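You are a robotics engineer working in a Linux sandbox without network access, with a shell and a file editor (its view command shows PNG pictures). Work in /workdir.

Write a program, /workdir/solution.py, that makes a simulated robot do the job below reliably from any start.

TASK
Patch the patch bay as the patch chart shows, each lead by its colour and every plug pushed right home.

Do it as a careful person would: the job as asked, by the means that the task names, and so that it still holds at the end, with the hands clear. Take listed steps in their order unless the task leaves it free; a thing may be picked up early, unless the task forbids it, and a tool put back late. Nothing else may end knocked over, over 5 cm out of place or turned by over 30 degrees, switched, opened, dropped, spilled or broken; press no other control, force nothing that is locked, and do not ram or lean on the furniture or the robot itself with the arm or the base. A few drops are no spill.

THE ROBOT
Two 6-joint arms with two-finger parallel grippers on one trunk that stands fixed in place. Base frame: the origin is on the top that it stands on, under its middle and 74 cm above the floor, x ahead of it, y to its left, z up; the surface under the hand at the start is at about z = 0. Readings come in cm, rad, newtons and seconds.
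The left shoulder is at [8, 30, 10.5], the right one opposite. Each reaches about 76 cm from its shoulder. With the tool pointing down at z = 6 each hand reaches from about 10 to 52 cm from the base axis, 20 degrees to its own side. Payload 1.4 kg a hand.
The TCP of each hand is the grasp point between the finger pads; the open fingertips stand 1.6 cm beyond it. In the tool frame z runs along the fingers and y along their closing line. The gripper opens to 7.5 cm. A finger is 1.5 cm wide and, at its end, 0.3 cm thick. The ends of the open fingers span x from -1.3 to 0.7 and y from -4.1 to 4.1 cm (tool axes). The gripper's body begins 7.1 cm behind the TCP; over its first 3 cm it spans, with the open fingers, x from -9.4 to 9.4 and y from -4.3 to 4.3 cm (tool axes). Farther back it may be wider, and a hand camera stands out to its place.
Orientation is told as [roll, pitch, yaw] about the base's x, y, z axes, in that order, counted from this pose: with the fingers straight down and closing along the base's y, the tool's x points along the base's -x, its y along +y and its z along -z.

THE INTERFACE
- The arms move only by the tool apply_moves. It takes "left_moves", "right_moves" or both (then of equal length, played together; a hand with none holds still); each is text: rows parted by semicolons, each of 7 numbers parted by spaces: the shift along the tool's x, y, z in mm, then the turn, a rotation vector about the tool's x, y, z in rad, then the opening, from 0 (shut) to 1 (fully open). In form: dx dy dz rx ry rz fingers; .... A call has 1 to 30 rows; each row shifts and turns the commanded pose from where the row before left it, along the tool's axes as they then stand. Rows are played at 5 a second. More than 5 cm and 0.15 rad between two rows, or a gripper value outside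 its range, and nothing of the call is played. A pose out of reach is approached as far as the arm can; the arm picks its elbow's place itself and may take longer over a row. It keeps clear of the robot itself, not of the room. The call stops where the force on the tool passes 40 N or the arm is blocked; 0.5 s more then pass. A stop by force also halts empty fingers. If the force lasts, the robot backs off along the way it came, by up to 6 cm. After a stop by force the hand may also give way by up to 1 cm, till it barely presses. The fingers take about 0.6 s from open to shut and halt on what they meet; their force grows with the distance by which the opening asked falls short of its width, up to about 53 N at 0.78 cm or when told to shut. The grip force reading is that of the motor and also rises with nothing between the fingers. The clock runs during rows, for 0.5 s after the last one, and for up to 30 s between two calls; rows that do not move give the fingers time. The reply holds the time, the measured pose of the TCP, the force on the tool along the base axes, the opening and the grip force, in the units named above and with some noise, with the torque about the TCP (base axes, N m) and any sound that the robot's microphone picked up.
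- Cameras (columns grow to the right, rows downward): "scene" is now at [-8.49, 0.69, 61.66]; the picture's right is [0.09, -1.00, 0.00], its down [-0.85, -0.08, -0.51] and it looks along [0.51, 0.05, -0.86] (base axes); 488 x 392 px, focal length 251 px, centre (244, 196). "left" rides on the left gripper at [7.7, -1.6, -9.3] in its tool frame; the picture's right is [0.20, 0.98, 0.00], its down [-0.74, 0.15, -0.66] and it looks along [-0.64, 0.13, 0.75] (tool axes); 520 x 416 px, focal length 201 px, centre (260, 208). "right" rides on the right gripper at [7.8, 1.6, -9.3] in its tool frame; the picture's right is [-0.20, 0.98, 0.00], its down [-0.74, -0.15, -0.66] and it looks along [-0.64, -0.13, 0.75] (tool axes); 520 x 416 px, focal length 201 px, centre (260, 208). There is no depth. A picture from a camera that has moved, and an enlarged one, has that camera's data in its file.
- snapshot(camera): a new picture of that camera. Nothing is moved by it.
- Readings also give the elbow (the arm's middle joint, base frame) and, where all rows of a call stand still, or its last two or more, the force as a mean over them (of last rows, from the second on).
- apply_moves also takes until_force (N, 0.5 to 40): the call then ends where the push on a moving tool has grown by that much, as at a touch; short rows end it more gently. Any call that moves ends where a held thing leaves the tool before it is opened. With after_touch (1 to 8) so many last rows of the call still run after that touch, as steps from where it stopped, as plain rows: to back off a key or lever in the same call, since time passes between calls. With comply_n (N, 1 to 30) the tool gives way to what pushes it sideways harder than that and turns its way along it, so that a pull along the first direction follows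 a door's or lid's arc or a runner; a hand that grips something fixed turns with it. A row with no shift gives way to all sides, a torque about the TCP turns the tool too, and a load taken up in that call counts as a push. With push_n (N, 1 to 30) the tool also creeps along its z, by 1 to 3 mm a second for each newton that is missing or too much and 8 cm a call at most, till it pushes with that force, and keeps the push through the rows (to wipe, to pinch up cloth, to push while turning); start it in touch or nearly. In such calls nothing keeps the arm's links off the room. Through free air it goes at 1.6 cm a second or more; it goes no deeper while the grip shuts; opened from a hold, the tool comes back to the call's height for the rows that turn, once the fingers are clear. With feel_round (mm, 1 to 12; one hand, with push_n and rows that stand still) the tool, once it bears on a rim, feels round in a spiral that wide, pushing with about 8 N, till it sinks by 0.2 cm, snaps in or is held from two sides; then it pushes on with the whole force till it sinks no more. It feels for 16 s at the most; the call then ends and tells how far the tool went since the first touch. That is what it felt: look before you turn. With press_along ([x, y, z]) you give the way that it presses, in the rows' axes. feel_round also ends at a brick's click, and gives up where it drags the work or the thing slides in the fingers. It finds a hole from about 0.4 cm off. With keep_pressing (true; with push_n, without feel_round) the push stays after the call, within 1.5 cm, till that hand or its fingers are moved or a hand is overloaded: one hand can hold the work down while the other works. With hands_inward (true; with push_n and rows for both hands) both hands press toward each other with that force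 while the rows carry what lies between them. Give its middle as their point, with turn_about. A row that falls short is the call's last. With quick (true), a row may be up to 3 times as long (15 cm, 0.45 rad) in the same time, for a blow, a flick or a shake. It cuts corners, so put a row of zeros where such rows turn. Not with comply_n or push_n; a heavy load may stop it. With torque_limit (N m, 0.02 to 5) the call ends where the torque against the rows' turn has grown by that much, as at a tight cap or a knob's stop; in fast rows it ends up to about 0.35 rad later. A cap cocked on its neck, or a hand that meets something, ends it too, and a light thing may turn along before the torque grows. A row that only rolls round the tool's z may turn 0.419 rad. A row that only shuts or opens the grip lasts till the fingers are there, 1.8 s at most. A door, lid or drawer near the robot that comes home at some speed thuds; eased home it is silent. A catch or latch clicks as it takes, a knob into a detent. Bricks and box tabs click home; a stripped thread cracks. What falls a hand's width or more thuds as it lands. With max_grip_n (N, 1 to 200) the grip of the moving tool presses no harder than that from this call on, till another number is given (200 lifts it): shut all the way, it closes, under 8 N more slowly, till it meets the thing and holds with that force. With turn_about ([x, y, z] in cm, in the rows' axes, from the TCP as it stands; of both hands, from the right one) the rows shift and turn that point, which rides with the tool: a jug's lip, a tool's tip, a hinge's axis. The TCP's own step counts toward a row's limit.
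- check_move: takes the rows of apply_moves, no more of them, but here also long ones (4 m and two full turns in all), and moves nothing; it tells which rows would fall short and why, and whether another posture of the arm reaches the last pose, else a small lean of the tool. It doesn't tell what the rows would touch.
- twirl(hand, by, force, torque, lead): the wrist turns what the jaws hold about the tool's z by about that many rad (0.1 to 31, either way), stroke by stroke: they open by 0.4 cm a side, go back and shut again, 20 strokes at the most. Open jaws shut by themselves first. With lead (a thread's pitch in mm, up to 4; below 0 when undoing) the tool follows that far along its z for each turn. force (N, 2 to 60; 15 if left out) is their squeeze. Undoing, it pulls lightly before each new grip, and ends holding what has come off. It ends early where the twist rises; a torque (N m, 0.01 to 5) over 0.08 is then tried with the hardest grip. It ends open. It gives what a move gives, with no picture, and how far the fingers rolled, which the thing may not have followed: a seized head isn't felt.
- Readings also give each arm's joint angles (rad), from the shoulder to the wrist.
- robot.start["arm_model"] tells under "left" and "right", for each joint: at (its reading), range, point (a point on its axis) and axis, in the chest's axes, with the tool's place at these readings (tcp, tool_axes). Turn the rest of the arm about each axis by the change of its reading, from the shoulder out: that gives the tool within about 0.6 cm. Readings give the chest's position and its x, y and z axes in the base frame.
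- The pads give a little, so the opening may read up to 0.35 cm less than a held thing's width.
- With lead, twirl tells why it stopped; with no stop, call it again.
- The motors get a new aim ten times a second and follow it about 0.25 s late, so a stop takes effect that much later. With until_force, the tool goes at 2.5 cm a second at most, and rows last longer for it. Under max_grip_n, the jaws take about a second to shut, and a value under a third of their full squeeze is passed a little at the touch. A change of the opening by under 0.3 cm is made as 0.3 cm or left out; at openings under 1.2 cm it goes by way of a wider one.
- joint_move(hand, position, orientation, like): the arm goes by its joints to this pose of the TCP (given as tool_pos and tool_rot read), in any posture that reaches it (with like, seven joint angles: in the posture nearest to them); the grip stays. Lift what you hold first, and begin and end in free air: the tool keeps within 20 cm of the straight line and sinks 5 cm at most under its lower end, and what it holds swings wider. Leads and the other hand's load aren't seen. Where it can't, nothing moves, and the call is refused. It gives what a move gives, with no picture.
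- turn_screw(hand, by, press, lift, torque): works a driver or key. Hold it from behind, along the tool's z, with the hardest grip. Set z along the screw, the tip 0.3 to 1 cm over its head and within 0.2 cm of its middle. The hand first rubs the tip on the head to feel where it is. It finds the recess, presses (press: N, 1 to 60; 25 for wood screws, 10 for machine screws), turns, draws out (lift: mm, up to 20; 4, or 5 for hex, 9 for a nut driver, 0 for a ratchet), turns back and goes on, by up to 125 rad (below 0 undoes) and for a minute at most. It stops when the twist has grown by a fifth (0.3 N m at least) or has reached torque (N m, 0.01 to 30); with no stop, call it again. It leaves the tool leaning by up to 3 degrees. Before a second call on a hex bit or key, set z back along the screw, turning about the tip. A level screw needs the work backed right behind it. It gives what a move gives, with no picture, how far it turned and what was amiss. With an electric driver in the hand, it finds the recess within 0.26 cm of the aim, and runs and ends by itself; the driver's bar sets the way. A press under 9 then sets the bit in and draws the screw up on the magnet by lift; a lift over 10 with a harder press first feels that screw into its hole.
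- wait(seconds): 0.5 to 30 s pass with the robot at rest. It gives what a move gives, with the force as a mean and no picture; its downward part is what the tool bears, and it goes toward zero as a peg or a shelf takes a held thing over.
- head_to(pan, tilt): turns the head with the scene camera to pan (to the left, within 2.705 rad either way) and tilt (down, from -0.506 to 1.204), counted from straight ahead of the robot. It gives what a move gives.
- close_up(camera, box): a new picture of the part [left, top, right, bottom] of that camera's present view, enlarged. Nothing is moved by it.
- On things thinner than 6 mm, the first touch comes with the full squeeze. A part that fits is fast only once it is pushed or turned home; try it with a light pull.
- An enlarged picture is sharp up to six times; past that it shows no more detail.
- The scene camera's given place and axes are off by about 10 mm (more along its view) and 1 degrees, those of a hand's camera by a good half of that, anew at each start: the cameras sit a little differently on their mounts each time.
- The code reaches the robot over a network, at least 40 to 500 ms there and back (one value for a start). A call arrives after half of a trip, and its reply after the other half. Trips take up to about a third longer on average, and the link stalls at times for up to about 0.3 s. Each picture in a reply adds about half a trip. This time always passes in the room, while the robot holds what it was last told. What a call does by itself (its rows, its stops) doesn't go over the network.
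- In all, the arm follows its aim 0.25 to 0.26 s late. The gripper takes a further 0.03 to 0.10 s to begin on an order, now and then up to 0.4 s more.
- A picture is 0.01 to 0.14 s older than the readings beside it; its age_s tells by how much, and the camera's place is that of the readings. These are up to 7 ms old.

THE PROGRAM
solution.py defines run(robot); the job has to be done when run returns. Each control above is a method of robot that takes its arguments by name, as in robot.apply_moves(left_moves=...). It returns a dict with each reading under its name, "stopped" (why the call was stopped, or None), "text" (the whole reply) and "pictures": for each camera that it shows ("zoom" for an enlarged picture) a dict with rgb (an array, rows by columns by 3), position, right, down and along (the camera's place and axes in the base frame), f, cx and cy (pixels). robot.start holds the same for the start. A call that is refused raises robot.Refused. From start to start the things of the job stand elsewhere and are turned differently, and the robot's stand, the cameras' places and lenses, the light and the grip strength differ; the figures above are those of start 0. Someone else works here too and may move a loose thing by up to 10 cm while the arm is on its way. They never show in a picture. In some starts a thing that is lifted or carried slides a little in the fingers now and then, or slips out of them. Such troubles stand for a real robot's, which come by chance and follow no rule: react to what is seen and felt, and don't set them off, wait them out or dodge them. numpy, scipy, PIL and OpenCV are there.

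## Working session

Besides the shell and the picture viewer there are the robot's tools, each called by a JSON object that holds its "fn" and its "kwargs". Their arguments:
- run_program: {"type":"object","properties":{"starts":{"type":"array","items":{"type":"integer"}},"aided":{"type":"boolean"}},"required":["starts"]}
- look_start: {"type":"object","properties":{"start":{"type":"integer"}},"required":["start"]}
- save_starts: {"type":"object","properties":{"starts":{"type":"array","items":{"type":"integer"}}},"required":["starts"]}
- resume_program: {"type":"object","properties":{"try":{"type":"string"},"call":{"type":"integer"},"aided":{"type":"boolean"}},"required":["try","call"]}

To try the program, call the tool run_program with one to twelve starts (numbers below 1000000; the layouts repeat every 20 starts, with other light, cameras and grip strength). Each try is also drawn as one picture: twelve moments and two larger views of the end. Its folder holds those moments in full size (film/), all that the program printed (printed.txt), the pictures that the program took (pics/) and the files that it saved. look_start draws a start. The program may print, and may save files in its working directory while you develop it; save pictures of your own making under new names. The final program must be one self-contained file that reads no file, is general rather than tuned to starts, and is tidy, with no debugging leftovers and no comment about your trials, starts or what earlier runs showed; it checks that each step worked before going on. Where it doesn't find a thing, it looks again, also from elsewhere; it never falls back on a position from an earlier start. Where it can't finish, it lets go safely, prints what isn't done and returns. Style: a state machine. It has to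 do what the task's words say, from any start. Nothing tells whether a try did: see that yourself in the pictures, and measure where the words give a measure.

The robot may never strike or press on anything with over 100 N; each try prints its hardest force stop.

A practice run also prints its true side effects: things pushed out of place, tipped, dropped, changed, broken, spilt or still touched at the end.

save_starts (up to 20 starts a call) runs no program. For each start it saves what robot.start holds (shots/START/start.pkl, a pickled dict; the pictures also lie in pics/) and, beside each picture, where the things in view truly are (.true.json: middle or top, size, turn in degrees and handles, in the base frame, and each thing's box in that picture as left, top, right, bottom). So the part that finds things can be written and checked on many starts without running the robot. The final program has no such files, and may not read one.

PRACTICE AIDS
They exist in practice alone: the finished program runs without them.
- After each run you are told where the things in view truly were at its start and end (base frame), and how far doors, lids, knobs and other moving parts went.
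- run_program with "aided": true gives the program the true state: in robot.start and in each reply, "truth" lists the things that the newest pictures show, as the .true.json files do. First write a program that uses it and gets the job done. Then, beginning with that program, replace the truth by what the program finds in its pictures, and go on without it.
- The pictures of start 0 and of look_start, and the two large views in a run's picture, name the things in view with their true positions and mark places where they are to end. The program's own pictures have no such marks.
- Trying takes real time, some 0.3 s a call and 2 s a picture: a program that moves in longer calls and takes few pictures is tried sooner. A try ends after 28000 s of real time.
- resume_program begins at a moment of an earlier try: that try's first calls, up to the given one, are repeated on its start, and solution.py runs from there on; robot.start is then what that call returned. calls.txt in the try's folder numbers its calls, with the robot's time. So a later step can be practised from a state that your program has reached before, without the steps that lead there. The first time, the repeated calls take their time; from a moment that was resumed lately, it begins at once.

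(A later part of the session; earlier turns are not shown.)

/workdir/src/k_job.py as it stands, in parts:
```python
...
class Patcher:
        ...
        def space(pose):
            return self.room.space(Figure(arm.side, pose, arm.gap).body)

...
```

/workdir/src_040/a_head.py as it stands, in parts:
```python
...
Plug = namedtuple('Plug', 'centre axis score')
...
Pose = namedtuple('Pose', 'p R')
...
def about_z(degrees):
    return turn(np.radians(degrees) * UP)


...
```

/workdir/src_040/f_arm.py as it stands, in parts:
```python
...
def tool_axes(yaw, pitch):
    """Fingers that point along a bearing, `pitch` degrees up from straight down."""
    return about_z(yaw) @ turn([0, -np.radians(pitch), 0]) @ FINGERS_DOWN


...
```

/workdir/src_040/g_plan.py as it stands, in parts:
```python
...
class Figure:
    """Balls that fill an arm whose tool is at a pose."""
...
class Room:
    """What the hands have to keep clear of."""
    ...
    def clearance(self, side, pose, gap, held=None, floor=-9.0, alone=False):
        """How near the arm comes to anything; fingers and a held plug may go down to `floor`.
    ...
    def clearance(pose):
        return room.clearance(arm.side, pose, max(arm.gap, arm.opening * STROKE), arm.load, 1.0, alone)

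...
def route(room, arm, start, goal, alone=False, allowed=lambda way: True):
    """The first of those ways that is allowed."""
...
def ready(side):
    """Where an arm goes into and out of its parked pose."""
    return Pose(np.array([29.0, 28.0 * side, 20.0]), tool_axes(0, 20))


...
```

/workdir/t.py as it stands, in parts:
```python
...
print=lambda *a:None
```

```bash
cd /workdir && cat src/g_plan.py
```

```text
# ---------------------------------------------------------------- planning

PIN_GAP, BARREL_GAP, TIGHT_GAP, LOOKING_GAP, WIDE_GAP, LETTING_GAP = 2.2, 2.8, 2.0, 3.5, 5.0, 2.5
PIN_GRIP = TIP - 0.45                  # where along a plug the TCP stands to take its pin
HOLD = np.array([0.2, 0.0, 0.7])       # the barrel's middle in the hand that plugs it in
HOLD_ANGLE = 30                        # between that hand's fingers and the plug, in degrees
CABLE = 32.0                           # how far a plug has to go to draw all of its lead along
HELD = Plug(HOLD, np.array([np.sin(np.radians(HOLD_ANGLE)), 0, np.cos(np.radians(HOLD_ANGLE))]), 1.0)
BOARD_HALF = 19.5                      # half the width of the chart's board
TETHER = 21.0                          # how far a plug can be taken from its lead's other one
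TAUT = 27.0                            # how far it can be before the lead is strained
HANG_Z = 33.0                          # the height from which a lead hangs free
DRAG = 28.0                            # how far its upper plug is then taken aside on the way down
SPAN = 18.0                            # how far behind that the lower one comes to lie
# How far from there it may land, as (along the lead, across it, turned by), and how much each case counts.
SCATTER, SCATTER_WEIGHTS = np.array([(0, 0, 0), (-2, 5, 20), (-2, -5, -20), (5, 0, 0)]), np.array([0.35, 0.25, 0.25, 0.15])
ARCH = 10.0                            # how high over the panel a patched lead stands
PUSHES = (14, 18, 22, 24)              # newtons, one for each round of rocking a plug in
WHIMS = 5000                           # the most choices that one decision has
# Balls that the robot keeps its hands out of: the arms' feet and the mast.
TRUNK = np.array([(2.9, y, 3.7, 9.8) for y in (30, -30)] + [(0, 0, z, 4.5) for z in range(4, 45, 4)])
Grasp = namedtuple('Grasp', 'cost side pose gap')
Meeting = namedtuple('Meeting', 'give yaws')


@functools.lru_cache(maxsize=None)
def finger_balls(gap):
    """Balls (x, y, z, radius) that fill the two fingers, in the tool's axes."""
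    balls = []
    for depth in (0.2, 1.0, 2.0, 3.2, 4.5, 6.0, 7.5):
        radius = min(0.15 + 0.12 * depth, 1.0)
        for x in np.linspace(radius - 0.5 - 0.87 * depth, 0.7 - radius, 2 + int(0.6 * depth)):
            balls += [(x, y * (gap / 2 + radius), FINGER_END - depth, radius) for y in (-1, 1)]
    return np.array(balls)


@functools.lru_cache(maxsize=None)
def body_balls(side):
    """The same for the gripper's rail, its motor and its camera."""
    rail = [(x, y, -8.4, 1.3) for x in (-8.1, -5, -2, 1) for y in (-4.3, -1.5, 1.5, 4.3)]
    return np.array(rail + [(-4.4, 0, -12.5, 4.0), (5, -side, -11.5, 1.2), (8.6, -1.7 * side, -10.3, 2.4)])


def plug_balls(plug):
    places = [(TIP - 0.3, PIN_RADIUS), (3.0, PIN_RADIUS), (2.0, PIN_RADIUS)]
    places += [(along, BARREL_RADIUS) for along in (1.0, 0.0, -1.0)]
    return np.array([(*(plug.centre + along * plug.axis), radius) for along, radius in places])


def moved_balls(balls, pose):
    return np.column_stack([pose.p + balls[:, :3] @ pose.R.T, balls[:, 3]])


def lowest(balls):
    return (balls[:, 2] - balls[:, 3]).min()


def apart(balls, others):
    return (np.linalg.norm(balls[:, None, :3] - others[:, :3], axis=-1) - balls[:, 3:] - others[:, 3]).min()


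def rod(a, b):
    return np.column_stack([np.linspace(a, b, 10), np.full(10, 4.0)])


class Figure:
    """Balls that fill an arm whose tool is at a pose."""

    def __init__(self, side, pose, gap, held=None):
        joints = links(side, joints_for(side, pose))[0]
        ends, shoulder = finger_balls(round(gap, 1)), SHOULDER * [1, side, 1]
        self.ends = moved_balls(ends if held is None else np.vstack([ends, plug_balls(held)]), pose)
        self.body = np.vstack([moved_balls(body_balls(side), pose), np.column_stack([joints, (6.0, 4.8, 3.5, 3.0)])])
        self.upper_arm = rod(shoulder + SHOULDER_OFFSET * unit((joints[1] - shoulder) * [1, 1, 0]), joints[0])
        self.whole = np.vstack([self.ends, self.body, self.upper_arm, rod(*joints[:2])])
        # The robot guards its own limbs against a coarser shape of the hand.
        self.guard = moved_balls(np.array([(7.8, -2.1 * side, -11.2, 2.3), (-3.0, 0, -5.3, 7.4)]), pose)

    def apart(self, other):
        return apart(self.whole, other.whole) - 2.0

    def from_trunk(self):
        return apart(self.guard, np.vstack([self.upper_arm, TRUNK]))


class Room:
    """What the hands have to keep clear of."""

    def __init__(self, arms):
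        self.arms = arms
        self.bay = self.board = Pose(np.array([200.0, 0, 0]), np.eye(3))
        self.edges = []        # of the table, where the walls are
        self.seated = {}       # colour by jack, as (row, column)
        self.loose = []        # (colour, plug)
        self.whims = np.zeros(WHIMS)

    def vary(self, setbacks):
        """Draws small costs for the choices to come, so that what has failed isn't repeated exactly."""
        self.whims = np.random.default_rng(int(2 * setbacks)).normal(0, min(0.2 * setbacks, 0.45), WHIMS)

    def mouth(self, jack):
        return self.bay.p + self.bay.R @ JACKS[jack]

    def from_bay(self, points):
        beyond = np.abs((points - self.bay.p) @ self.bay.R)[..., :2] - BAY_HALF
        beyond = np.concatenate([beyond, points[..., 2:] - PANEL_Z - 0.1], axis=-1)
        return np.linalg.norm(np.maximum(beyond, 0), axis=-1) + np.minimum(beyond.max(axis=-1), 0)

    def catch(self, plug):
        """Where a lead that runs straight back from this plug meets the bay, and how far it is under it."""
        line = plug.centre * [1, 1, 0] - np.arange(2, 17.5, 0.5)[:, None] * heading(bearing(plug.axis))
        distances = self.from_bay(line + UP)
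        return line[np.argmax(distances <= max(distances.min(), 0))], 0.5 * np.sum(distances < 0.5)

    def space(self, balls):
        """The least distance of these balls from the bay, its plugs, the chart's board and the walls."""
        points = balls[:, :3]
        distances = [self.from_bay(points)] + [np.sign(a) * (a + b * points[:, 0] - points[:, 1]) for a, b in self.edges]
        behind, along, _ = ((points - self.board.p) @ self.board.R).T
        distances.append(np.maximum(-behind, np.abs(along) - BOARD_HALF))
        for jack in self.seated:
            away = points - self.mouth(jack)
            away[:, 2] -= np.clip(away[:, 2], 0, 3.2)
            distances.append(np.linalg.norm(away, axis=1) - BARREL_RADIUS)
        return (np.min(distances, axis=0) - balls[:, 3]).min()

    def clearance(self, side, pose, gap, held=None, floor=-9.0, alone=False):
        """How near the arm comes to anything; fingers and a held plug may go down to `floor`.

        `alone` leaves out the other arm, which will be elsewhere by then.
        """
        arm = Figure(side, pose, gap, held)
        return min(arm.from_trunk(), self.space(arm.ends), lowest(arm.ends) - floor,
                   self.space(arm.body) - 0.4, lowest(arm.body) - 2.0,
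                   np.inf if alone else arm.apart(self.figure(-side)))

    def in_arches(self, side, pose):
        """How deep a hand is in the space over the bay that the patched leads arch through."""
        balls = moved_balls(np.vstack([finger_balls(LETTING_GAP), body_balls(side)]), pose)
        return max((balls[:, 3] - self.from_bay(balls[:, :3] - ARCH * UP)).max(), 0) if self.seated else 0

    def figure(self, side):
        arm = self.arms[side]
        return Figure(side, arm.pose, arm.gap, arm.load)

    def awkwardness(self, spots, others):
        """A cost for plugs to lie at these spots: near the bay, the mast, a shoulder or other plugs, or far out."""
        costs = np.maximum(7 - self.from_bay(spots), 0) + 0.2 * np.maximum(np.abs(spots[:, 1]) - 18, 0)
        costs += np.maximum(13 - np.hypot(spots[:, 0], spots[:, 1]), 0) + np.maximum(8 - spots[:, 0], 0)
        costs += np.maximum(21 - np.hypot(spots[:, 0] - SHOULDER[0], np.abs(spots[:, 1]) - SHOULDER[1]), 0)
        for other in others:
            costs += np.maximum(6 - np.linalg.norm(spots - other.centre - other.axis, axis=1), 0)
        return costs

    def others(self, plug):
        """The loose plugs but that one."""
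        return [other for _, other in self.loose if np.linalg.norm(other.centre - plug.centre) > 1.2]

    def crowding(self, pose, gap, others):
        """How near the fingers come to other plugs."""
        return min((apart(moved_balls(finger_balls(round(gap, 1)), pose), plug_balls(other)) for other in others), default=np.inf)


def arc(side, a, b, step=3.0):
    """Poses from a, which is left out, to b, along which all joints turn evenly."""
    qa, qb = joints_for(side, a), joints_for(side, b)
    count = int(np.ceil(max(np.abs(qb - qa).max() / 0.11, np.linalg.norm(b.p - a.p) / step,
                            np.linalg.norm(rotvec(a.R.T @ b.R)) / 0.11, 1)))
    return [links(side, qa + k / count * (qb - qa))[1] for k in range(1, count)] + [b]


def sweep(side, a, b, step=3.0):
    """Poses along the line from a to b that turn the tool the way its joints can go."""
    curved = arc(side, a, b, step)
    straight = [eased(side, Pose(a.p + k / len(curved) * (b.p - a.p), pose.R)) for k, pose in enumerate(curved[:-1], 1)]
    return [pose if leeway(joints_for(side, pose)) > 0 else other for pose, other in zip(straight, curved)] + [b]


def ways_between(side, start, goal):
    """Ways that go up, across and down, from the lowest up; then ones that swing wide, in ever larger detours."""
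    for crossing, level in itertools.product((sweep, arc), (0, 7, 9, 11, 13, 15.5, 18, 21, 25)):
        if not 0 < level < min(start.p[2], goal.p[2]):
            up, down = (eased(side, shifted(pose, UP * (level - pose.p[2]))) if level > pose.p[2] else pose
                        for pose in (start, goal))
            yield sweep(side, start, up) * (up is not start), crossing(side, up, down), sweep(side, down, goal) * (down is not goal)
    middle, random = (joints_for(side, start) + joints_for(side, goal)) / 2, np.random.default_rng(0)
    for spread in np.linspace(0.1, 0.6, 80):
        via = pose_at(side, middle + spread * random.normal(size=6))
        if leeway(joints_for(side, via)) > 0.04:
            yield [], arc(side, start, via) + arc(side, via, goal), []


def routes(room, arm, start, goal, alone=False):
    """Ways to a pose: the clear ones, then the nearly clear ones. An empty hand also shuns the patched leads."""
    def clearance(pose):
        return room.clearance(arm.side, pose, max(arm.gap, arm.opening * STROKE), arm.load, 1.0, alone)

    def brushing(poses):
        return max(room.in_arches(arm.side, pose) for pose in poses) if arm.load is None else 0

    wanted, allowed, tight = min(1.5, clearance(start) - 0.2, clearance(goal) - 0.2), brushing([start, goal]) + 1, []
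    for up, across, down in ways_between(arm.side, start, goal):
        poses = up + across + down
        least, excess = min(clearance(pose) for pose in poses), max(brushing(poses) - allowed, 0)
        if least >= wanted and clearance(across[len(across) // 2]) >= min(1.5, wanted + 1) and not excess:
            yield poses
        elif least > min(wanted - 0.8, 0.3):
            tight.append((0.02 * len(poses) + 0.2 * excess - min(least, 1.5), poses))
    yield from (poses for _, poses in sorted(tight, key=lambda way: way[0]))


def route(room, arm, start, goal, alone=False, allowed=lambda way: True):
    """The first of those ways that is allowed."""
    ways = []
    for way in itertools.islice(routes(room, arm, start, goal, alone), 12):
        if allowed(way):
            return way
        ways.append(way)
    if not ways:
        raise Setback(f'there is no clear way for the {arm.hand} arm')
    return ways[0]


def in_step(ways):
    """Ways for both hands, one of them held back so that they stay apart and don't strain the lead between them."""
    ways = {arm: [arm.pose, *poses] for arm, poses in ways.items()}
    figures = [[Figure(arm.side, pose, 1.3, arm.load) for pose in poses] for arm, poses in ways.items()]
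    rears = [[rear(placed(arm.load, pose)) for pose in poses] for arm, poses in ways.items()]
    counts = np.array([len(poses) for poses in ways.values()])

    def beats(delay):
        delays = np.maximum([delay, -delay], 0)
        return np.clip(np.arange(1, (counts + delays).max())[:, None] - delays, 0, counts - 1)

    def merit(delay):
        return min(min(figures[0][i].apart(figures[1][j]), TAUT - np.linalg.norm(rears[0][i] - rears[1][j]), 3)
                   for i, j in beats(delay)) - 0.02 * abs(delay)

    best = beats(max(range(1 - counts[0], counts[1]), key=merit))
    return {arm: [poses[k] for k in order] for (arm, poses), order in zip(ways.items(), best.T)}


def parked(side):
    """Where an arm is out of the scene camera's way. Its elbow then stands out behind, so it mustn't swing."""
    return Pose(np.array([26.0, 30.0 * side, 32.0]), tool_axes(0, 65))


def ready(side):
    """Where an arm goes into and out of its parked pose."""
    return Pose(np.array([29.0, 28.0 * side, 20.0]), tool_axes(0, 20))


def across_plug(plug, along, ahead, pitch, roll):
    """The tool's pose with the fingertips just past a lying plug's axis, `along` cm from the barrel's middle.

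    The camera is on the pin's side if `ahead` is 1, and on the cable's side if it is -1.
    """
    x = ahead * plug.axis
    z = unit(x * x[2] - UP)
    axes = turn(np.radians(roll) * x) @ np.column_stack([x, np.cross(z, x), z]) @ turn([0, -np.radians(pitch), 0])
    pose = Pose(plug.centre + along * plug.axis - 0.9 * axes[:, 2], axes)
    return shifted(pose, UP * max(-0.1 - lowest(moved_balls(finger_balls(0.6), pose)), 0))


def best_grasp(room, plug, sides, by_pin, least=0.2):
    """The best way to take a lying plug by its pin, or else by its barrel; None if there is none."""
    if by_pin:
        ways = itertools.product([PIN_GAP], [PIN_GRIP], [1], (0, 6, -6, -12), (0, 10, -10, 20, -20))
    else:
        ways = itertools.product((BARREL_GAP, TIGHT_GAP), [0.3], (1, -1), range(-30, 31, 15), (0, 17, -17))
    others, found = room.others(plug), []
    for whim, (gap, *way) in zip(room.whims, ways):
        pose = across_plug(plug, *way)
        above = shifted(pose, -2.5 * pose.R[:, 2])
        for side in sides:
            free = min(leeway(joints_for(side, pose)), leeway(joints_for(side, above)))
            if free < 0.04:
                continue
            clear = min(room.clearance(side, pose, gap), room.clearance(side, above, gap) + 0.4, room.crowding(pose, gap, others) + 0.5)
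            # The fingertips may graze the bay's wall to get in behind a barrel.
            if not by_pin and room.from_bay(pose.p) < 3:
                clear += 0.8
            if clear > least:
                cost = (0.03 * (abs(way[2]) + abs(way[3])) + 0.4 * (gap == TIGHT_GAP) - 4 * min(free, 0.25)
                        - 1.5 * min(clear, 1.6) + 0.02 * flat_distance(pose.p, SHOULDER * [1, side, 1]) + 0.5 * whim)
                found.append(Grasp(cost, side, pose, gap))
    return min(found, key=lambda grasp: grasp.cost, default=None)


def way_out(room, side, start, held, catch):
    """Poses that draw all of a lead out from where it is caught under the bay.

    The pull is steep: that takes the bay's weight off the cable, where a flat one would drag the bay along.
    """
    plug, best = placed(held, start), (-np.inf, [start])
    for whim, (swing, rise) in zip(room.whims, itertools.product(range(-75, 76, 15), (0.8, 1.2, 1.8, 2.6))):
        way = heading(bearing(plug.axis) + swing)
        outward = room.from_bay(catch + 5 * way + UP) - room.from_bay(catch + UP)
        path, end = [start], catch + (CABLE + 4) * unit(way + rise * UP)
        for pose in steps(start, shifted(start, end - plug.centre), 1.8, 1):
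            pose = eased(side, Pose(pose.p, about_z(np.clip(swing, -5 * len(path), 5 * len(path))) @ start.R))
            if (leeway(joints_for(side, pose)) < 0.04 or pose.p[0] < 8
                    or room.clearance(side, pose, 1.3, held) < min(0.4 * len(path), 1.5)):
                break
            path.append(pose)
        merit = np.linalg.norm(path[-1].p - catch) - 0.02 * abs(swing) - abs(rise - 1.5) + 0.8 * outward + 3 * whim
        best = max(best, (merit, path), key=lambda item: item[0])
    return best[1]


def resting_pose(room, side, pose, held, pickers, anchor, reach):
    """Where a hand can lay its plug down so that one of the pickers can take its pin; None if nowhere."""
    now = placed(held, pose)
    others = room.others(now)
    spots = np.mgrid[16:42:2.0, -36:37:2.0, 0.7:1].reshape(3, -1).T
    costs = 0.1 * np.linalg.norm(spots - now.centre, axis=1) + room.awkwardness(spots, others) + room.whims[:len(spots)]
    costs += 0.8 * np.maximum(np.linalg.norm((spots - anchor)[:, :2], axis=1) - reach, 0)
    turns = sorted(range(-170, 180, 20), key=abs)
    ways = sorted((cost + 0.008 * abs(a), k, a) for k, cost in enumerate(costs) if cost < costs.min() + 6 for a in turns)
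    slope = np.degrees(np.arctan2(held.axis[2], abs(held.axis[0]))) * np.sign(held.axis[0])
    for _, k, angle in ways[:3000]:
        lying = Plug(spots[k], heading(bearing(now.axis) + angle), 1.0)
        pick = across_plug(lying, PIN_GRIP, 1, 0, 0)
        if not any(leeway(joints_for(s, pick)) > 0.2 and room.clearance(s, pick, PIN_GAP, alone=True) > 3 for s in pickers):
            continue
        for pitch in sorted(range(-30, 31, 10), key=lambda a: abs(a + slope))[:3]:
            axes = tool_axes(bearing(-np.sign(held.axis[0]) * lying.axis), pitch)
            lay = Pose(lying.centre - axes @ held.centre, axes)
            lay = shifted(lay, UP * (0.25 - lowest(moved_balls(np.vstack([finger_balls(1.3), plug_balls(held)]), lay))))
            if (min(leeway(joints_for(side, shifted(lay, UP * z))) for z in (0, 2.5)) > 0.06
                    and room.clearance(side, lay, BARREL_GAP, held) > 1 and room.crowding(lay, BARREL_GAP, others) > 0.5):
                return lay
    return None


def barrel_hold(plug, yaw, angle=HOLD_ANGLE):
    """The pose in which a hand that comes along a bearing holds an upright plug for plugging it in."""
    level = unit(heading(yaw) - plug.axis * (heading(yaw) @ plug.axis))
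    cos, sin = np.cos(np.radians(angle)), np.sin(np.radians(angle))
    x, z = sin * plug.axis - cos * level, cos * plug.axis + sin * level
    axes = np.column_stack([x, np.cross(z, x), z])
    return Pose(plug.centre - axes @ HOLD, axes)


def stand_off(hold, distance):
    """A pose from which the open fingers come sideways onto an upright barrel."""
    return shifted(hold, distance * hold.R @ unit([0.77, 0, -0.64]))


def backed_off(pose):
    return shifted(pose, pose.R @ [1.0, 0, -7.0])


def meeting(room, side, held, end, tethered, discord):
    """Where a hand that holds a pin offers the plug, and along which bearings the other hand tries to take it.

    The cable, whose other plug is at `end`, should neither be slack enough to loop round nor lean toward the taker.
    By the taker's readings the plug will be off by `discord`.
    """
    lean = np.degrees(np.arctan2(held.axis[2], held.axis[0]))
    places = itertools.product(range(14, 31, 2), range(-15, 16, 3), (12, 13.5, 15, 17, 19), (0, -12, 12), (85, 70, 55))
    ways = []
    for whim, (x, y, z, swing, across) in zip(room.whims, places):
        place, yaw = np.array([x, y, z], float), swing + across * side
        distance, from_bay = flat_distance(place, end), room.from_bay(place * [1, 1, 0])
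        cost = (0.3 * z + 0.06 * abs(x - 21) + 0.04 * abs(swing) + 0.02 * (85 - across) + whim
                + 1.8 * max(0.42 - heading(yaw) @ heading(bearing(end - place)), 0))
        if tethered:
            cost += 0.5 * max(distance - TETHER + 3, 0) + 0.1 * max(TETHER - 6 - distance, 0) + 0.02 * abs(y) + 0.12 * max(4 - from_bay, 0)
        else:
            cost += 0.15 * max(SPAN - distance, 0) + 0.03 * abs(y - 6 * side) + 0.2 * max(9 - from_bay, 0)
        ways.append((cost, place, swing, yaw + side * np.array([0, 15, 30 if across < 80 else -15])))
    for _, place, swing, yaws in sorted(ways, key=lambda way: way[0]):
        give = Pose(place, tool_axes(swing - 90 * side, 75 - lean))
        hold = shifted(barrel_hold(placed(held, give), yaws[0]), discord)
        poses = [(side, give), (side, backed_off(give)), (-side, hold), (-side, stand_off(hold, 5))]
        if all(leeway(joints_for(s, pose)) > 0.15 and room.clearance(s, pose, LOOKING_GAP, alone=True) > 1.8 for s, pose in poses):
            return Meeting(give, yaws)
    raise Setback('there is no room to hand the plug over')


def laying_stops(room, arm, spot, away, pickers):
    """Poses in which a hand hangs its lead `away` from a spot, has let it down, and has dragged it there; and their cost."""
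    def fits(pose, least=1.8):
        return leeway(joints_for(arm.side, pose)) > 0.05 * least and room.clearance(arm.side, pose, 1.3, arm.load) > least

    def poses(place, yaws, pitches):
        turns = (tool_axes(-arm.side * yaw, pitch) for pitch in pitches for yaw in yaws)
        return filter(fits, (Pose(place - axes @ HOLD, axes) for axes in turns))

    def cost(end):
        """A cable that leans toward its loose plug lets that lie flat; but the other hand needs room there."""
        figure = Figure(arm.side, end, 1.3, arm.load)
        return placed(arm.load, end).axis @ away + 0.4 * max(2.5 - min(figure.apart(picker) for picker in pickers), 0)

    for hang in itertools.islice(poses(spot * [1, 1, 0] + DRAG * away + HANG_Z * UP, (70, 85, 55), (50, 60)), 1):
        lows = list(poses(spot + 0.45 * DRAG * away, (30, 55, 80), (15, 30)))
        for end in sorted(poses(spot, (15, 40, 65, 90), (0, 15, 30, 45)), key=cost)[:2] if lows else ():
            low = min(lows, key=lambda pose: sum(np.sum(rotvec(pose.R.T @ other.R) ** 2) for other in (hang, end)))
            if all(fits(pose, 0.8) for a, b in ((hang, low), (low, end)) for pose in sweep(arm.side, a, b)[::-2]):
                return cost(end), (hang, low, end)
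    return np.inf, None


def drawing_way(room, arm, others, last):
    """Where a hand goes to lay its lead out for the other hand, and the axes of the laid lead.

    `last` is how the loose plug lay in those axes the last time, if at all: a lead keeps its bend.
    """
    side, grid = arm.side, np.mgrid[12:33:2.0, -27:28:3.0, 45:136:15].reshape(3, -1).T
    spots, aways = grid * [1, 1, 0] + BARREL_RADIUS * UP, heading(-side * grid[:, 2])
    hoisted = np.linspace(arm.pose.p * [1, 1, 0] + UP, spots + DRAG * aways, 8)
    dragged = room.from_bay(np.linspace(hoisted[-1], spots, 12)).min(axis=0)
    landings = SCATTER + (SPAN, 0, 0) if last is None else 0.5 * SCATTER + (*last.centre[:2], bearing(last.axis))
    ends = [spots + along * aways + across * np.cross(UP, aways) for along, across, _ in landings]
    costs = (SCATTER_WEIGHTS @ [room.awkwardness(places, others) for places in ends] + 0.1 * np.maximum(12 - room.from_bay(ends[0]), 0)
             + 0.5 * np.maximum(4.5 - np.minimum(room.from_bay(hoisted[2:]).min(axis=0), dragged), 0) + 0.01 * np.abs(grid[:, 2] - 90)
             + 0.03 * np.linalg.norm(hoisted[-1] - hoisted[0], axis=1) + room.whims[:len(spots)])
    best = (np.inf,)
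    for k in [k for k in np.argsort(costs) if dragged[k] > 1.5 and flat_distance(ends[0][k], SHOULDER * [1, -side, 1]) < 48]:
        if costs[k] > best[0]:
            break
        picks = [across_plug(Plug(places[k], about_z(swing) @ aways[k], 0.0), PIN_GRIP, 1, 0, 0) for places, swing in zip(ends, landings[:, 2])]
        eases = np.array([min(12 * leeway(joints_for(-side, pick)), room.clearance(-side, pick, PIN_GAP, alone=True)) for pick in picks])
        costs[k] += (6 if last is None else 12) * SCATTER_WEIGHTS @ ramp(eases, 1.2, -1.2)
        if costs[k] < best[0] and eases[0] > -0.6:
            cost, stops = laying_stops(room, arm, spots[k] + 6.4 * UP, aways[k], [Figure(-side, pick, PIN_GAP) for pick in picks])
            best = min(best, (costs[k] + cost, stops, Pose(spots[k], about_z(bearing(aways[k])))), key=lambda way: way[0])
    return best[1:]


def waiting_pose(room, arm, poses):
    """Where a hand waits with a lead's second pin while the other takes the first plug to these poses."""
    other = room.arms[-arm.side]
    figures = [Figure(other.side, pose, LETTING_GAP, other.load) for pose in poses]
    rears = np.array([rear(placed(other.load, pose)) for pose in poses])
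    ways = [(0.0, arm.pose)]
    for angle, distance, z, pitch in itertools.product(range(75, 181, 15), range(14, 31, 2), (12, 15, 18), (0, 25, 50)):
        place = rears[-1] * [1, 1, 0] + distance * heading(arm.side * angle) + z * UP
        ways.append((0.015 * abs(angle - 120) + 0.01 * abs(pitch - 25) + 0.1 * abs(z - 13),
                     Pose(place, tool_axes(arm.side * (angle - 180), pitch))))
    spans = [np.linalg.norm(rear(placed(arm.load, pose)) - rears, axis=1).max() for _, pose in ways]
    for k in np.argsort([cost + 0.25 * abs(span - TETHER + 2) for (cost, _), span in zip(ways, spans)]):
        pose = ways[k][1]
        if (spans[k] < TETHER + 2 and leeway(joints_for(arm.side, pose)) > 0.1
                and room.clearance(arm.side, pose, PIN_GAP, arm.load, 6.0, alone=True) > 2
                and all(figure.apart(Figure(arm.side, pose, PIN_GAP, arm.load)) > 3 for figure in figures)):
            return pose
    raise Setback('there is no room for both hands')


def over_jack(panel, jack, held, yaw, height):
    """The tool's pose that has the held plug square to the panel, its tip at a height over a jack."""
    level = unit(UP - held.axis * held.axis[2])
    across = heading(yaw) @ panel.R.T
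    axes = (np.column_stack([-panel.R[:, 2], across, np.cross(across, panel.R[:, 2])])
            @ np.array([held.axis, level, np.cross(held.axis, level)]))
    return Pose(panel.p + panel.R @ (JACKS[jack] + height * UP) - axes @ (held.centre + TIP * held.axis), axes)


def plugging_way(room, arm, jack, held=HELD):
    """How well a hand reaches and sees a jack, and the bearing, counted on the bay, along which it does."""
    mouth = room.mouth(jack)
    empty = np.array([room.mouth(other) for other in np.ndindex(2, 6) if other not in room.seated])

    def merit(yaw):
        home, over, high = (over_jack(room.bay, jack, held, yaw, height) for height in (-PIN_LENGTH, 0.7, 4.0))
        frees, q = np.array([leeway(joints_for(arm.side, pose)) for pose in (home, over, high)]), joints_for(arm.side, home)
        pushing = Figure(arm.side, pose_at(arm.side, q + arm.give(q, -PUSHES[-1] * UP)), 1.3)
        view = arm.lens.placed(over)
        sight = np.linspace(mouth, view.eye, 12)[2:8]
        unhidden = min((flat_distance(point, room.mouth(other)) for point in sight for other in room.seated), default=2.0)
        return (10 * min(frees.min(), 0.35) + 3 * min(frees[0], 0.5) - 8 * np.sum(frees < 0.04) + min(pushing.from_trunk(), 1.5)
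                + 2 * min(room.clearance(arm.side, home, LETTING_GAP, alone=True), 1.2)
                + 0.25 * min(view.shows(empty, 20).sum(), 7) + 1.5 * min(unhidden, 1.6) - 0.01 * abs(yaw + 15 * arm.side)
                + 0.7 * room.whims[yaw])

    return max((merit(yaw), yaw) for yaw in range(-55, 56, 5))
```

```bash
cd /workdir && grep "scene bay" runs/040_start106/log.txt | cut -c1-60 | uniq; grep -n " 83[0-9]\.[0-9]\| 82[89]\.[0-9]" runs/040_start106/calls.txt | cut -c1-1500 | head; sed -n 905,935p runs/040_start106/log.txt | grep "wait\|mv.* l " | cut -c1-150; awk '/===== AIM blue/{c++} c==3' runs/040_start106/log.txt | grep -m6 "wait\| l \[" | cut -c1-120
```

```text
scene bay [24.55 10.79  4.21] 14.90 11.30
scene bay [24.83 10.62  5.8 ] 14.90 23.80
scene bay [24.84 10.62  5.79] 14.90 21.80
scene bay [24.83 10.62  5.8 ] 14.90 19.70
scene bay [24.82 10.62  5.8 ] 14.90 19.50
scene bay [24.81 10.55  5.8 ] 15.10 16.00
scene bay [24.83 10.56  5.78] 15.10 13.60
scene bay [24.83 10.55  5.78] 15.10 14.60
scene bay [24.64 10.67  5.85] 14.90 9.40
578:578 828.4 s apply_moves
579:579 828.6 s check_move
580:580 832.5 s apply_moves
581:581 832.8 s check_move
582:582 836.0 s apply_moves
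583:583 836.8 s apply_moves
584:584 837.9 s apply_moves
585:585 839.4 s apply_moves
586:586 839.6 s check_move
wait [20.02 38.4  12.  ] [ 0.  0. -1.]
  mv 791.5 l [20.33 31.03 12.78] lag [-0.61  0.32  0.13] F [ 3 -2  3] gap 0.50
  mv 793.4 l [20.15 38.36 11.43] lag [-0.11 -0.01  0.11] F [ 1 -2  2] gap 0.50
wait [20.15 38.36 11.43] [-0.   -0.02 -1.  ]
  mv 796.8 l [20.26 38.26 11.34] lag [-0.11  0.1   0.09] F [ 2 -1  2] gap 0.50
  mv 836.0 l [22.06 13.63 12.03] lag [ -4.12 -13.56   0.84] F [0 0 3] gap 0.50 stops so far: 1, the hardest at 45 N stop
```

```bash
cd /workdir && cat src/f_arm.py
```

```text
# ---------------------------------------------------------------- the arms

FINGERS_DOWN = np.diag([-1.0, 1.0, -1.0])
SHOULDER, SHOULDER_OFFSET = np.array([6.0, 30.0, 10.5]), 2.0
UPPER_ARM, FOREARM, FOREARM_BEND = 26.4, np.hypot(24.5, 6.0), np.arctan2(6.0, 24.5)
WRIST, WRIST_MOTOR = 7.4, 6.8
TCP_FROM_WRIST = np.array([4.395, 0.0, 16.63])
LOWEST = np.array([-2.583, -1.536, 0.035, -1.536, 0.035, -2.059])
HIGHEST = np.array([3.019, 2.059, 3.054, 1.536, 3.107, 2.059])
SLACK = np.array([4.5, 13, 10, 8, 8, 8]) / 1000        # how far friction keeps a joint behind its aim, rad
STIFFNESS = np.array([80, 80, 80, 10, 10, 10])         # N m / rad
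STROKE, FINGER_END = 7.5, 1.6


class Setback(Exception):
    """A step didn't work. Its `strikes` tell how little use it is to try again with the plugs held as they are."""

    def __init__(self, message, strikes=1):
        super().__init__(message)
        self.strikes = strikes


def tool_axes(yaw, pitch):
    """Fingers that point along a bearing, `pitch` degrees up from straight down."""
    return about_z(yaw) @ turn([0, -np.radians(pitch), 0]) @ FINGERS_DOWN


def shifted(pose, shift):
    return Pose(pose.p + shift, pose.R)


def placed(plug, pose):
    """A plug that is told in a pose's axes, in the base frame."""
    return Plug(pose.p + pose.R @ plug.centre, pose.R @ plug.axis, plug.score)


def within(plug, pose):
    return Plug((plug.centre - pose.p) @ pose.R, plug.axis @ pose.R, plug.score)


def between(a, b, share):
    return Pose(a.p + share * (b.p - a.p), a.R @ turn(share * rotvec(a.R.T @ b.R)))


def steps(a, b, length, angle):
    """Poses from a, which is left out, to b, no farther apart than given."""
    count = int(np.ceil(max(np.linalg.norm(b.p - a.p) / length, np.linalg.norm(rotvec(a.R.T @ b.R)) / angle, 1)))
    return [between(a, b, k / count) for k in range(1, count + 1)]


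def joints_for(side, pose):
    """Joint angles for a pose of the left (1) or right (-1) tool; those of the stretched arm if it is too far."""
    x, z = pose.R[:, 0], pose.R[:, 2]
    wrist = pose.p - pose.R @ TCP_FROM_WRIST - SHOULDER * [1, side, 1]
    azimuth = np.arctan2(wrist[1], wrist[0])
    out = np.array([np.cos(azimuth), np.sin(azimuth), 0])
    dip = np.arctan2(-z[2], z @ out)
    r, h = wrist @ out - SHOULDER_OFFSET - WRIST * np.cos(dip), wrist[2] + WRIST * np.sin(dip)
    span = np.hypot(r, h)
    rise = np.arctan2(h, r) + np.arccos(min((span ** 2 + UPPER_ARM ** 2 - FOREARM ** 2) / (2 * span * UPPER_ARM), 1))
    fore = FOREARM_BEND - np.arctan2(h - UPPER_ARM * np.sin(rise), r - UPPER_ARM * np.cos(rise))
    under = -np.sin(dip) * out - np.cos(dip) * UP
    roll = np.arctan2(-pose.R[:, 1] @ under, x @ under)
    swing = np.arcsin(np.clip(z[1] * out[0] - z[0] * out[1], -1, 1))
    return np.array([-side * azimuth, np.pi / 2 - rise, fore + rise, dip - fore, np.pi / 2 + side * swing, -side * roll])


def leeway(q):
    """How far the joints stay from their ends and the elbow from being stretched, in rad."""
    return min((q - LOWEST).min(), (HIGHEST - q).min(), q[2] - FOREARM_BEND - 0.3)


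def links(side, q):
    """The places of the elbow, the forearm's end, the wrist and its motor, and the tool's pose, at these joint angles."""
    out = np.array([np.cos(q[0]), -side * np.sin(q[0]), 0])

    def ray(rise):
        return np.cos(rise) * out + np.sin(rise) * UP

    fore = q[1] + q[2] - np.pi / 2
    dip, swing, roll = fore + q[3], side * (q[4] - np.pi / 2), -side * q[5]
    elbow = SHOULDER * [1, side, 1] + SHOULDER_OFFSET * out + UPPER_ARM * ray(np.pi / 2 - q[1])
    end = elbow + FOREARM * ray(FOREARM_BEND - fore)
    wrist = end + WRIST * ray(-dip)
    z = np.cos(swing) * ray(-dip) + np.sin(swing) * np.array([-out[1], out[0], 0])
    under = ray(-dip - np.pi / 2)
    x = np.cos(roll) * under + np.sin(roll) * np.cross(z, under)
    axes = np.column_stack([x, np.cross(z, x), z])
    return (elbow, end, wrist, wrist - WRIST_MOTOR * under), Pose(wrist + axes @ TCP_FROM_WRIST, axes)


def pose_at(side, q):
    return links(side, np.clip(q, LOWEST + 0.005, HIGHEST - 0.005))[1]


def eased(side, pose):
    """The pose, leaned toward or away from the shoulder as little as it takes to be within reach."""
    level = unit(np.cross(UP, pose.p - SHOULDER * [1, side, 1]))
    leaned = (Pose(pose.p, turn(np.radians(a) * level) @ pose.R) for a in sorted(range(-45, 46, 3), key=abs))
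    return next((other for other in leaned if leeway(joints_for(side, other)) > 0.04), pose)


class Link:
    """The robot, its latest readings and the moves of one arm or both."""

    def __init__(self, robot):
        self.robot, self.readings = robot, robot.start
        self.snapped = False   # whether a snap has been heard since this was last cleared

    def listen(self, reply):
        self.snapped |= 'snap' in re.findall(r'\w+', reply['text'])
        return reply

    def play(self, moves, free=True):
        """Sends each arm through its aims, one a row. Unless the way should be free, it just ends where the arm can't go on."""
        moves = {arm: [aim for a, b in zip([arm.aim, *aims], aims) for aim in steps(a, b, 4.8, 0.145)]
                 for arm, aims in moves.items()}
        count = max(len(aims) for aims in moves.values())
        for first in range(0, count, 30):
            parts = {arm: (aims + aims[-1:] * count)[first:min(first + 30, count)] for arm, aims in moves.items()}
            self.readings = self.listen(self.robot.apply_moves(**{arm.key: arm.rows(aims) for arm, aims in parts.items()}))
            short = re.search(r'out of reach\D*(\d+)', self.readings['text'])
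            stop = self.readings['stopped'] or ('out of reach' if short else '')
            for arm, aims in parts.items():
                arm.aim = aims[-1]
                note_move(arm, self.readings)  #DBG
                if stop:
                    arm.aim = aims[:int(short[1])][-1] if short and not free else arm.pose
            if not free and (short or 'force' in stop):
                return
            if stop:
                raise Setback(f'a move was cut short: {stop}')

    def follow(self, ways, free=True, push=None):
        """Takes each arm's tool through its poses. `push` is a force for it to bear on what it meets."""
        self.play({arm: arm.aims(poses, push) for arm, poses in ways.items()}, free)
        for arm in ways if free else ():
            q = joints_for(arm.side, arm.pose)
            lag = np.clip(joints_for(arm.side, arm.aim) - q, -1.3 * SLACK, 1.3 * SLACK)
            arm.aim = links(arm.side, q + lag)[1]

    def picture(self, camera, box=None):
        if box is None:
            return self.listen(self.robot.snapshot(camera=camera))['pictures'][camera]
        return self.listen(self.robot.close_up(camera=camera, box=box))['pictures']['zoom']


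def zoom_box(view, pixels, margin):
    """A box of the picture's shape that holds these pixels, or as many of them as the picture does."""
    low = np.clip(np.min(pixels, axis=0) - margin, 0, view.size)
    high = np.clip(np.max(pixels, axis=0) + margin, 0, view.size)
    half = view.size / 2 * np.clip(np.max((high - low) / view.size), 1 / 6, 1)
    middle = np.clip((low + high) / 2, half, view.size - half)
    return [int(x) for x in (*(middle - half), *(middle + half))]


class Arm:
    """One arm with its camera. Aims lead the wanted poses by the joints' friction and give."""

    def __init__(self, link, hand):
        self.link, self.hand, self.key, self.side = link, hand, f'{hand}_moves', 1 if hand == 'left' else -1
        self.aim, self.opening = self.pose, 1.0
        self.load = None       # the plug in the fingers, in the tool's axes
        picture = link.readings['pictures'][hand]
        self.tone = white_balance(picture)
        self.lens = View(picture).within(self.pose)
        self.mount = np.zeros(3)

    @property
    def pose(self):
        position, angles = (self.link.readings[f'{self.hand}_tool_{key}'] for key in ('pos', 'rot'))
        return Pose(np.array(position), Rotation.from_euler('xyz', angles).as_matrix() @ FINGERS_DOWN)

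    @property
    def gap(self):
        return self.link.readings[f'{self.hand}_finger_gap']

    def look(self, points=None, margin=0.0):
        """A view in the tool's axes; enlarged around these points of it, with a margin in cm, if any."""
        box = None
        if points is not None:
            points = np.atleast_2d(points) - self.mount
            scale = self.lens.f / np.linalg.norm(points[0] - self.lens.eye)
            box = zoom_box(self.lens, self.lens.project(points), margin * scale)
        view = View(self.link.picture(self.hand, box), self.tone)
        view.eye, view.axes = self.lens.eye + self.mount, self.lens.axes
        return view

    def rows(self, aims):
        """The text that takes the commanded pose through these aims."""
        rows = ([*10 * (b.p - a.p) @ a.R, *rotvec(a.R.T @ b.R), self.opening] for a, b in zip([self.aim, *aims], aims))
        return ';'.join(' '.join(f'{x:.5f}' for x in row) for row in rows)

    def reaches(self, poses):
        """Whether the robot lets the tool go through these poses."""
        some = poses[::-1][::-(-len(poses) // 30)][::-1]
        return 'every row is in reach' in self.link.robot.check_move(**{self.key: self.rows(some)})['text']

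    def aims(self, poses, push):
        """What to ask of the arm for the tool to go through these poses."""
        path = np.array([joints_for(self.side, pose) for pose in (self.pose, *poses)])
        aims = []
        for k in range(1, len(path)):
            lead = SLACK * np.tanh((path[min(k + 2, len(path) - 1)] - path[max(k - 3, 0)]) / 0.002)
            if push is not None:
                lead = self.give(path[k], push)
            aims.append(pose_at(self.side, path[k] + lead))
        return aims + aims[-1:]

    def follow(self, poses, free=True, push=None):
        self.link.follow({self: poses}, free, push)

    def give(self, q, force):
        """How far each joint gives way under a force at the TCP."""
        here = links(self.side, q)[1].p
        levers = np.array([links(self.side, q + step)[1].p - here for step in 1e-5 * np.eye(6)]) / 1e-3
        return levers @ force / STIFFNESS

    def glide(self, pose, step=1.5, free=True):
        """A straight move at `step` cm a row."""
        self.follow(steps(self.pose, pose, step, 0.06 * step), free=free)

    def settle(self, pose):
        """A short move that is repeated till the tool is there."""
        for _ in range(4):
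            self.glide(pose, 0.7)
            if np.linalg.norm(self.pose.p - pose.p) < 0.4:
                return

    def swing_to(self, pose):
        """Goes to a pose in any posture that reaches it."""
        angles = Rotation.from_matrix(pose.R @ FINGERS_DOWN).as_euler('xyz')
        self.link.readings = self.link.robot.joint_move(hand=self.hand, position=list(pose.p), orientation=list(angles))
        self.aim = self.pose

    def relax(self):
        """Takes off any push."""
        self.link.play({self: steps(self.aim, self.pose, 2.0, 0.08)}, free=False)

    def grip(self, gap):
        self.opening = min(gap / STROKE, 1.0)
        self.link.play({self: [self.aim] * 2}, free=False)
```

```bash
cd /workdir && cat > v/t48.py <<'E'
exec(open('/workdir/v/dev.py').read())
note=lambda *a:None
class FA:
    def __init__(s,side,pose,gap,load): s.side,s.pose,s.gap,s.load,s.opening,s.hand=side,pose,gap,load,0,'left'
pin=Plug(np.array([-4.15,0,0.9]),np.array([1.0,0,0]),1)
for yaw in (-75,-90):
    L=FA(1,Pose(np.array([20.26,38.26,11.34]),tool_axes(yaw,0)),0.5,pin); R=FA(-1,ready(-1),2.5,None)
    room=Room({1:L,-1:R}); room.bay=Pose(np.array([24.82,10.6,5.8]),about_z(15)); room.seated={(0,2):'y',(1,4):'y',(1,1):'g',(0,4):'g',(0,1):'b'}
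    for sw in(0,-12,12):
        give=Pose(np.array([18,0,13.5]),tool_axes(sw-90,75))
        way=route(room,L,L.pose,give)
        print(yaw,sw,len(way))
        for k,p in enumerate(way):
            f=Figure(1,p,0.5,pin); d=[room.space(b[None]) for b in f.body]; j=int(np.argmin(d))
            if sw==0 and yaw==-75: print('  ',k+1,p.p,'clear %.1f'%room.clearance(1,p,0.5,pin,1.0),'ends %.1f'%room.space(f.ends),'body %.1f'%d[j],j,f.body[j])
E
python v/t48.py; grep -n "^582" -A3 runs/040_start106/calls.txt | cut -c1-300; ls runs/040_start106 | grep -v "^m[0-9]"
```

```text
-75 0 15
   1 [20.11 35.71 11.48] clear 2.9 ends 7.5 body 13.3 0 [17.41 26.98 19.92  1.3 ]
   2 [19.96 33.16 11.63] clear 2.2 ends 6.1 body 13.0 0 [16.62 24.77 20.18  1.3 ]
   3 [19.81 30.61 11.77] clear 1.9 ends 5.5 body 12.3 0 [15.82 22.69 20.5   1.3 ]
   4 [19.66 28.06 11.92] clear 2.0 ends 5.4 body 12.1 0 [15.05 20.76 20.87  1.3 ]
   5 [19.51 25.51 12.06] clear 2.3 ends 4.8 body 12.1 12 [12.35 27.25 18.05  1.3 ]
   6 [19.36 22.96 12.2 ] clear 2.1 ends 3.9 body 11.2 12 [11.96 25.31 17.67  1.3 ]
   7 [19.21 20.41 12.35] clear 1.0 ends 3.3 body 10.6 12 [11.69 23.43 17.29  1.3 ]
   8 [19.05 17.85 12.49] clear 0.3 ends 2.2 body 9.0 18 [12.29 29.4  14.43  2.4 ]
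   9 [18.9  15.3  12.64] clear -0.1 ends 1.9 body 6.8 18 [12.59 27.25 13.32  2.4 ]
   10 [18.75 12.75 12.78] clear 0.5 ends 3.6 body 4.7 18 [13.03 25.   12.24  2.4 ]
   11 [18.6  10.2  12.92] clear 1.9 ends 5.3 body 3.1 18 [13.57 22.64 11.21  2.4 ]
   12 [18.45  7.65 13.07] clear 1.7 ends 5.3 body 2.1 18 [14.19 20.18 10.25  2.4 ]
   13 [18.3   5.1  13.21] clear 0.8 ends 5.0 body 1.2 18 [14.86 17.61  9.37  2.4 ]
   14 [18.15  2.55 13.36] clear 0.1 ends 5.7 body 0.5 18 [15.57 14.94  8.57  2.4 ]
   15 [18.   0.  13.5] clear -0.5 ends 6.0 body -0.1 18 [16.3  12.17  7.86  2.4 ]
-75 -12 15
-75 12 19
-90 0 16
-90 -12 15
-90 12 19
582:582 836.0 s apply_moves
583-583 836.8 s apply_moves
584-584 837.9 s apply_moves
585-585 839.4 s apply_moves
calls.txt
film
film.png
log.txt
pics
printed.txt
solution.py
```

```bash
cd /workdir && cat > /tmp/s.py <<'E'
import glob,re
from collections import Counter
C=Counter()
for f in sorted(glob.glob('runs/03[4-9]_*/log.txt')+glob.glob('runs/04*/log.txt')):
    seq=[];name=None
    for l in open(f):
        if l.startswith('====='):
            w=l.split(); st=w[1]
            if st=='PRESS': name=' '.join(w[2:5])
            elif st=='REGRIP': seq.append('R')
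            elif seq:
                key=' '.join(s.split(':')[0] for s in seq)+' '+st
                C[key]+=1
                if key not in('14 18s RELEASE','14s RELEASE'): print(f[5:18],name,' '.join(seq),st)
                seq=[]
        elif l.startswith('press'):
            w=l.split(); seq.append(w[1]+('s' if 'snap' in l else '')+':'+w[-1])
print(C.most_common(8))
E
python /tmp/s.py | cut -c1-170
```

```text
036_start55/l yellow (1 4) R 14s:1.82 RELEASE
036_start55/l yellow (0 2) R RECOVER
036_start61/l blue (1 0) 14:2.59 R 14:2.64 18:2.59 22:2.59 24:2.59 PULL
038_start64/l green (0 4) 14:1.95 R RECOVER
038_start72/l green (0 4) 14:2.02 18:2.98 22:3.01 RELEASE
038_start72/l green (0 4) R 14:2.75 18:2.33 22s:3.02 RELEASE
039_start81/l blue (0 1) 14:1.91 18:2.97 22:3.04 RELEASE
039_start81/l blue (1 0) 14:1.97 18:2.98 22:3.04 RELEASE
039_start81/l blue (1 0) R 14:2.72 18:2.77 22:2.99 RELEASE
039_start81/l blue (1 0) R 14s:3.04 RELEASE
039_start81/l white (0 5) 14:1.83 18:2.76 22:2.75 R 14:2.69 18:2.73 22:2.76 24:2.77 PULL
039_start81/l white (0 5) 14:1.99 18:2.67 22:2.71 R 14:2.67 18:2.79 22:2.73 24:2.75 PULL
039_start81/l white (0 5) 14:2.03 18:2.73 22:2.86 R 14:2.76 18:2.73 22:2.82 24s:3.12 RELEASE
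039_start81/l green (0 4) 14:2.09 18:2.89 22:2.94 RELEASE
039_start81/l green (0 4) R 14:2.33 18s:2.20 RELEASE
039_start84/l green (0 4) 14:1.91 18:3.04 22:2.91 R 14s:3.03 RELEASE
039_start86/l green (0 4) 14:1.97 18:2.98 22:3.11 R 14:2.70 18:2.81 22:2.77 24:2.81 PULL
039_start86/l green (0 4) 14:2.03 18:2.90 22s:2.92 RELEASE
039_start86/l blue (0 1) 14:1.84 18:2.35 22:2.75 R RECOVER
039_start86/l blue (0 1) R 14:1.50 18:1.50 RECOVER
039_start86/l blue (0 1) R PULL
039_start86/l blue (0 1) R RECOVER
039_start86/l blue (0 1) R RECOVER
040_start106/ red (1 2) 14:1.98 18:2.64 22:2.65 R 14:2.71 18:2.64 22:2.67 24:2.72 PULL
040_start106/ red (1 2) 14:1.96 18:2.65 22:2.64 R 14:2.62 18:2.64 22s:2.70 RELEASE
040_start107/ yellow (1 4) 14:0.68 18:0.67 PULL
040_start118/ green (0 4) 14:2.12 18:2.97 22:2.99 R 14:2.76 18s:3.01 RELEASE
040_start119/ blue (0 1) 14:2.87 18:2.59 22:2.20 R 14:3.12 18:3.29 22:3.04 PULL
040_start119/ blue (0 1) 14:1.94 18:2.68 22:2.85 R 14s:2.65 RELEASE
[('14 18s RELEASE', 115), ('14s RELEASE', 4), ('14 18 22 RELEASE', 4), ('14 18 22 R 14 18 22 24 PULL', 4), ('R RECOVER', 3), ('R 14s RELEASE', 2), ('14 18 22 R 14s RELEAS
```

```bash
cd /workdir && grep -H "SETBACK" runs/03[2-9]_*/log.txt runs/04*/log.txt | sed 's/runs.//; s/.log.txt:SETBACK//' | sed -E 's/(red|blue|green|yellow|white)/C/; s/(left|right)/H/g; s/[0-9.]+ cm/N cm/' | cut -c1-110 | awk '{r=$1; $1=""; c[$0]++; w[$0]=w[$0]" "substr(r,2,2)"/"substr(r,10)} END{for(k in c) print c[k],k,"|",substr(w[k],1,90)}' | sort -rn | head -40; grep -l "slipped\|left the tool\|leaves the tool\|thud" runs/0[34]*/log.txt; grep -h "thud\|slip" runs/0[34]*/log.txt | cut -c1-200 | sed 's/.*gap//' | sort | uniq -c | sort -rn | head
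```

```text
32  APPROACH the C plug lies where the H hand cannot take it |  33/30 33/30 33/33 36/52 36/52 36/52 36/52 36/61 36/61 36/69 36/69 36/69 36/69 36/69 38/70
14  TAKE the H hand doesn't get round the C plug |  34/44 34/44 34/44 34/49 34/49 34/49 34/49 34/49 36/52 36/52 38/64 39/86 39/86 40/106
11  APPROACH the C plug isn't where it was seen |  33/20 33/20 33/21 33/21 33/21 33/21 33/33 36/52 36/69 36/69 36/69
7  PULL the C plug doesn't go home |  36/61 39/81 39/81 39/86 40/106 40/107 40/119
6  DRAW the C lead's second plug isn't in view |  34/41 34/41 34/41 34/54 34/54 34/54
5  REGRIP the H hand hasn't got the C plug: its fingers are N cm apart |  33/20 38/64 39/86 39/86 39/86
5  AIM the hand's camera doesn't find the panel |  38/64 38/64 38/72 38/72 38/72
4  REGRIP the C plug doesn't go home |  33/20 33/20 33/21 33/21
4  PRESS a move was cut short: out of reach |  36/55 36/55 36/55 39/86
4  PICK the H hand hasn't got the C plug: its fingers are N cm apart |  33/21 33/30 33/33 36/61
4  ENTER the C plug doesn't find its jack |  38/64 40/106 40/106 40/107
4  AIM there is no room for both hands |  36/55 36/55 36/55 36/55
3  TAKE the H hand hasn't got the C plug: its fingers are N cm apart |  33/20 33/30 33/33
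3  TAKE a move was cut short: out of reach |  39/86 39/86 39/86
3  DRAW a move was cut short: stopped in row 5 (H hand): the arm was blocked (forearm on something ou |  37/56 37/56 37/56
3  APPROACH the H arm didn't get there: out of reach |  33/33 33/33 33/33
3  AIM the C plug isn't to be seen in the fingers |  36/61 36/61 36/61
2  TAKE a move was cut short: stopped in row 13 (H hand): the arm was blocked; the commanded pose is |  38/64 38/75
2  PICK the C plug lies where the H hand cannot take it |  33/30 33/30
2  PICK the C plug isn't under the hand |  33/30 38/72
2  PICK a move was cut short: out of reach |  34/54 39/85
2  DRAW a move was cut short: stopped in row 17 (H hand): the arm was blocked (forearm on something o |  37/53 37/53
2  APPROACH a move was cut short: out of reach |  34/41 34/54
1  TAKE a move was cut short: stopped in row 7 (H hand): the arm was blocked (forearm on something ou |  38/64
1  TAKE a move was cut short: stopped in row 10 (H hand): the arm was blocked (forearm on something o |  38/75
1  RELEASE the C plug doesn't stay home |  39/81
1  PULL the C plug doesn't come out |  39/86
1  OFFER a move was cut short: stopped in row 13 (H hand): the force on the tool passed its limit at |  40/106
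1  ENTER the hand's camera doesn't find the panel |  36/55
1  ENTER the C plug has H the fingers |  38/70
1  ENTER a move was cut short: out of reach |  36/61
1  DRAW a move was cut short: stopped in row 15 (H hand): the arm was blocked (forearm on something o |  37/53
1  AIM the H hand doesn't reach the jack |  39/86
1  AIM a move was cut short: stopped in row 10 (H hand): the held thing H the tool; the commanded pos |  39/84
runs/039_start84/log.txt
runs/040_start106/log.txt
      1  1.22 heard: thud
```

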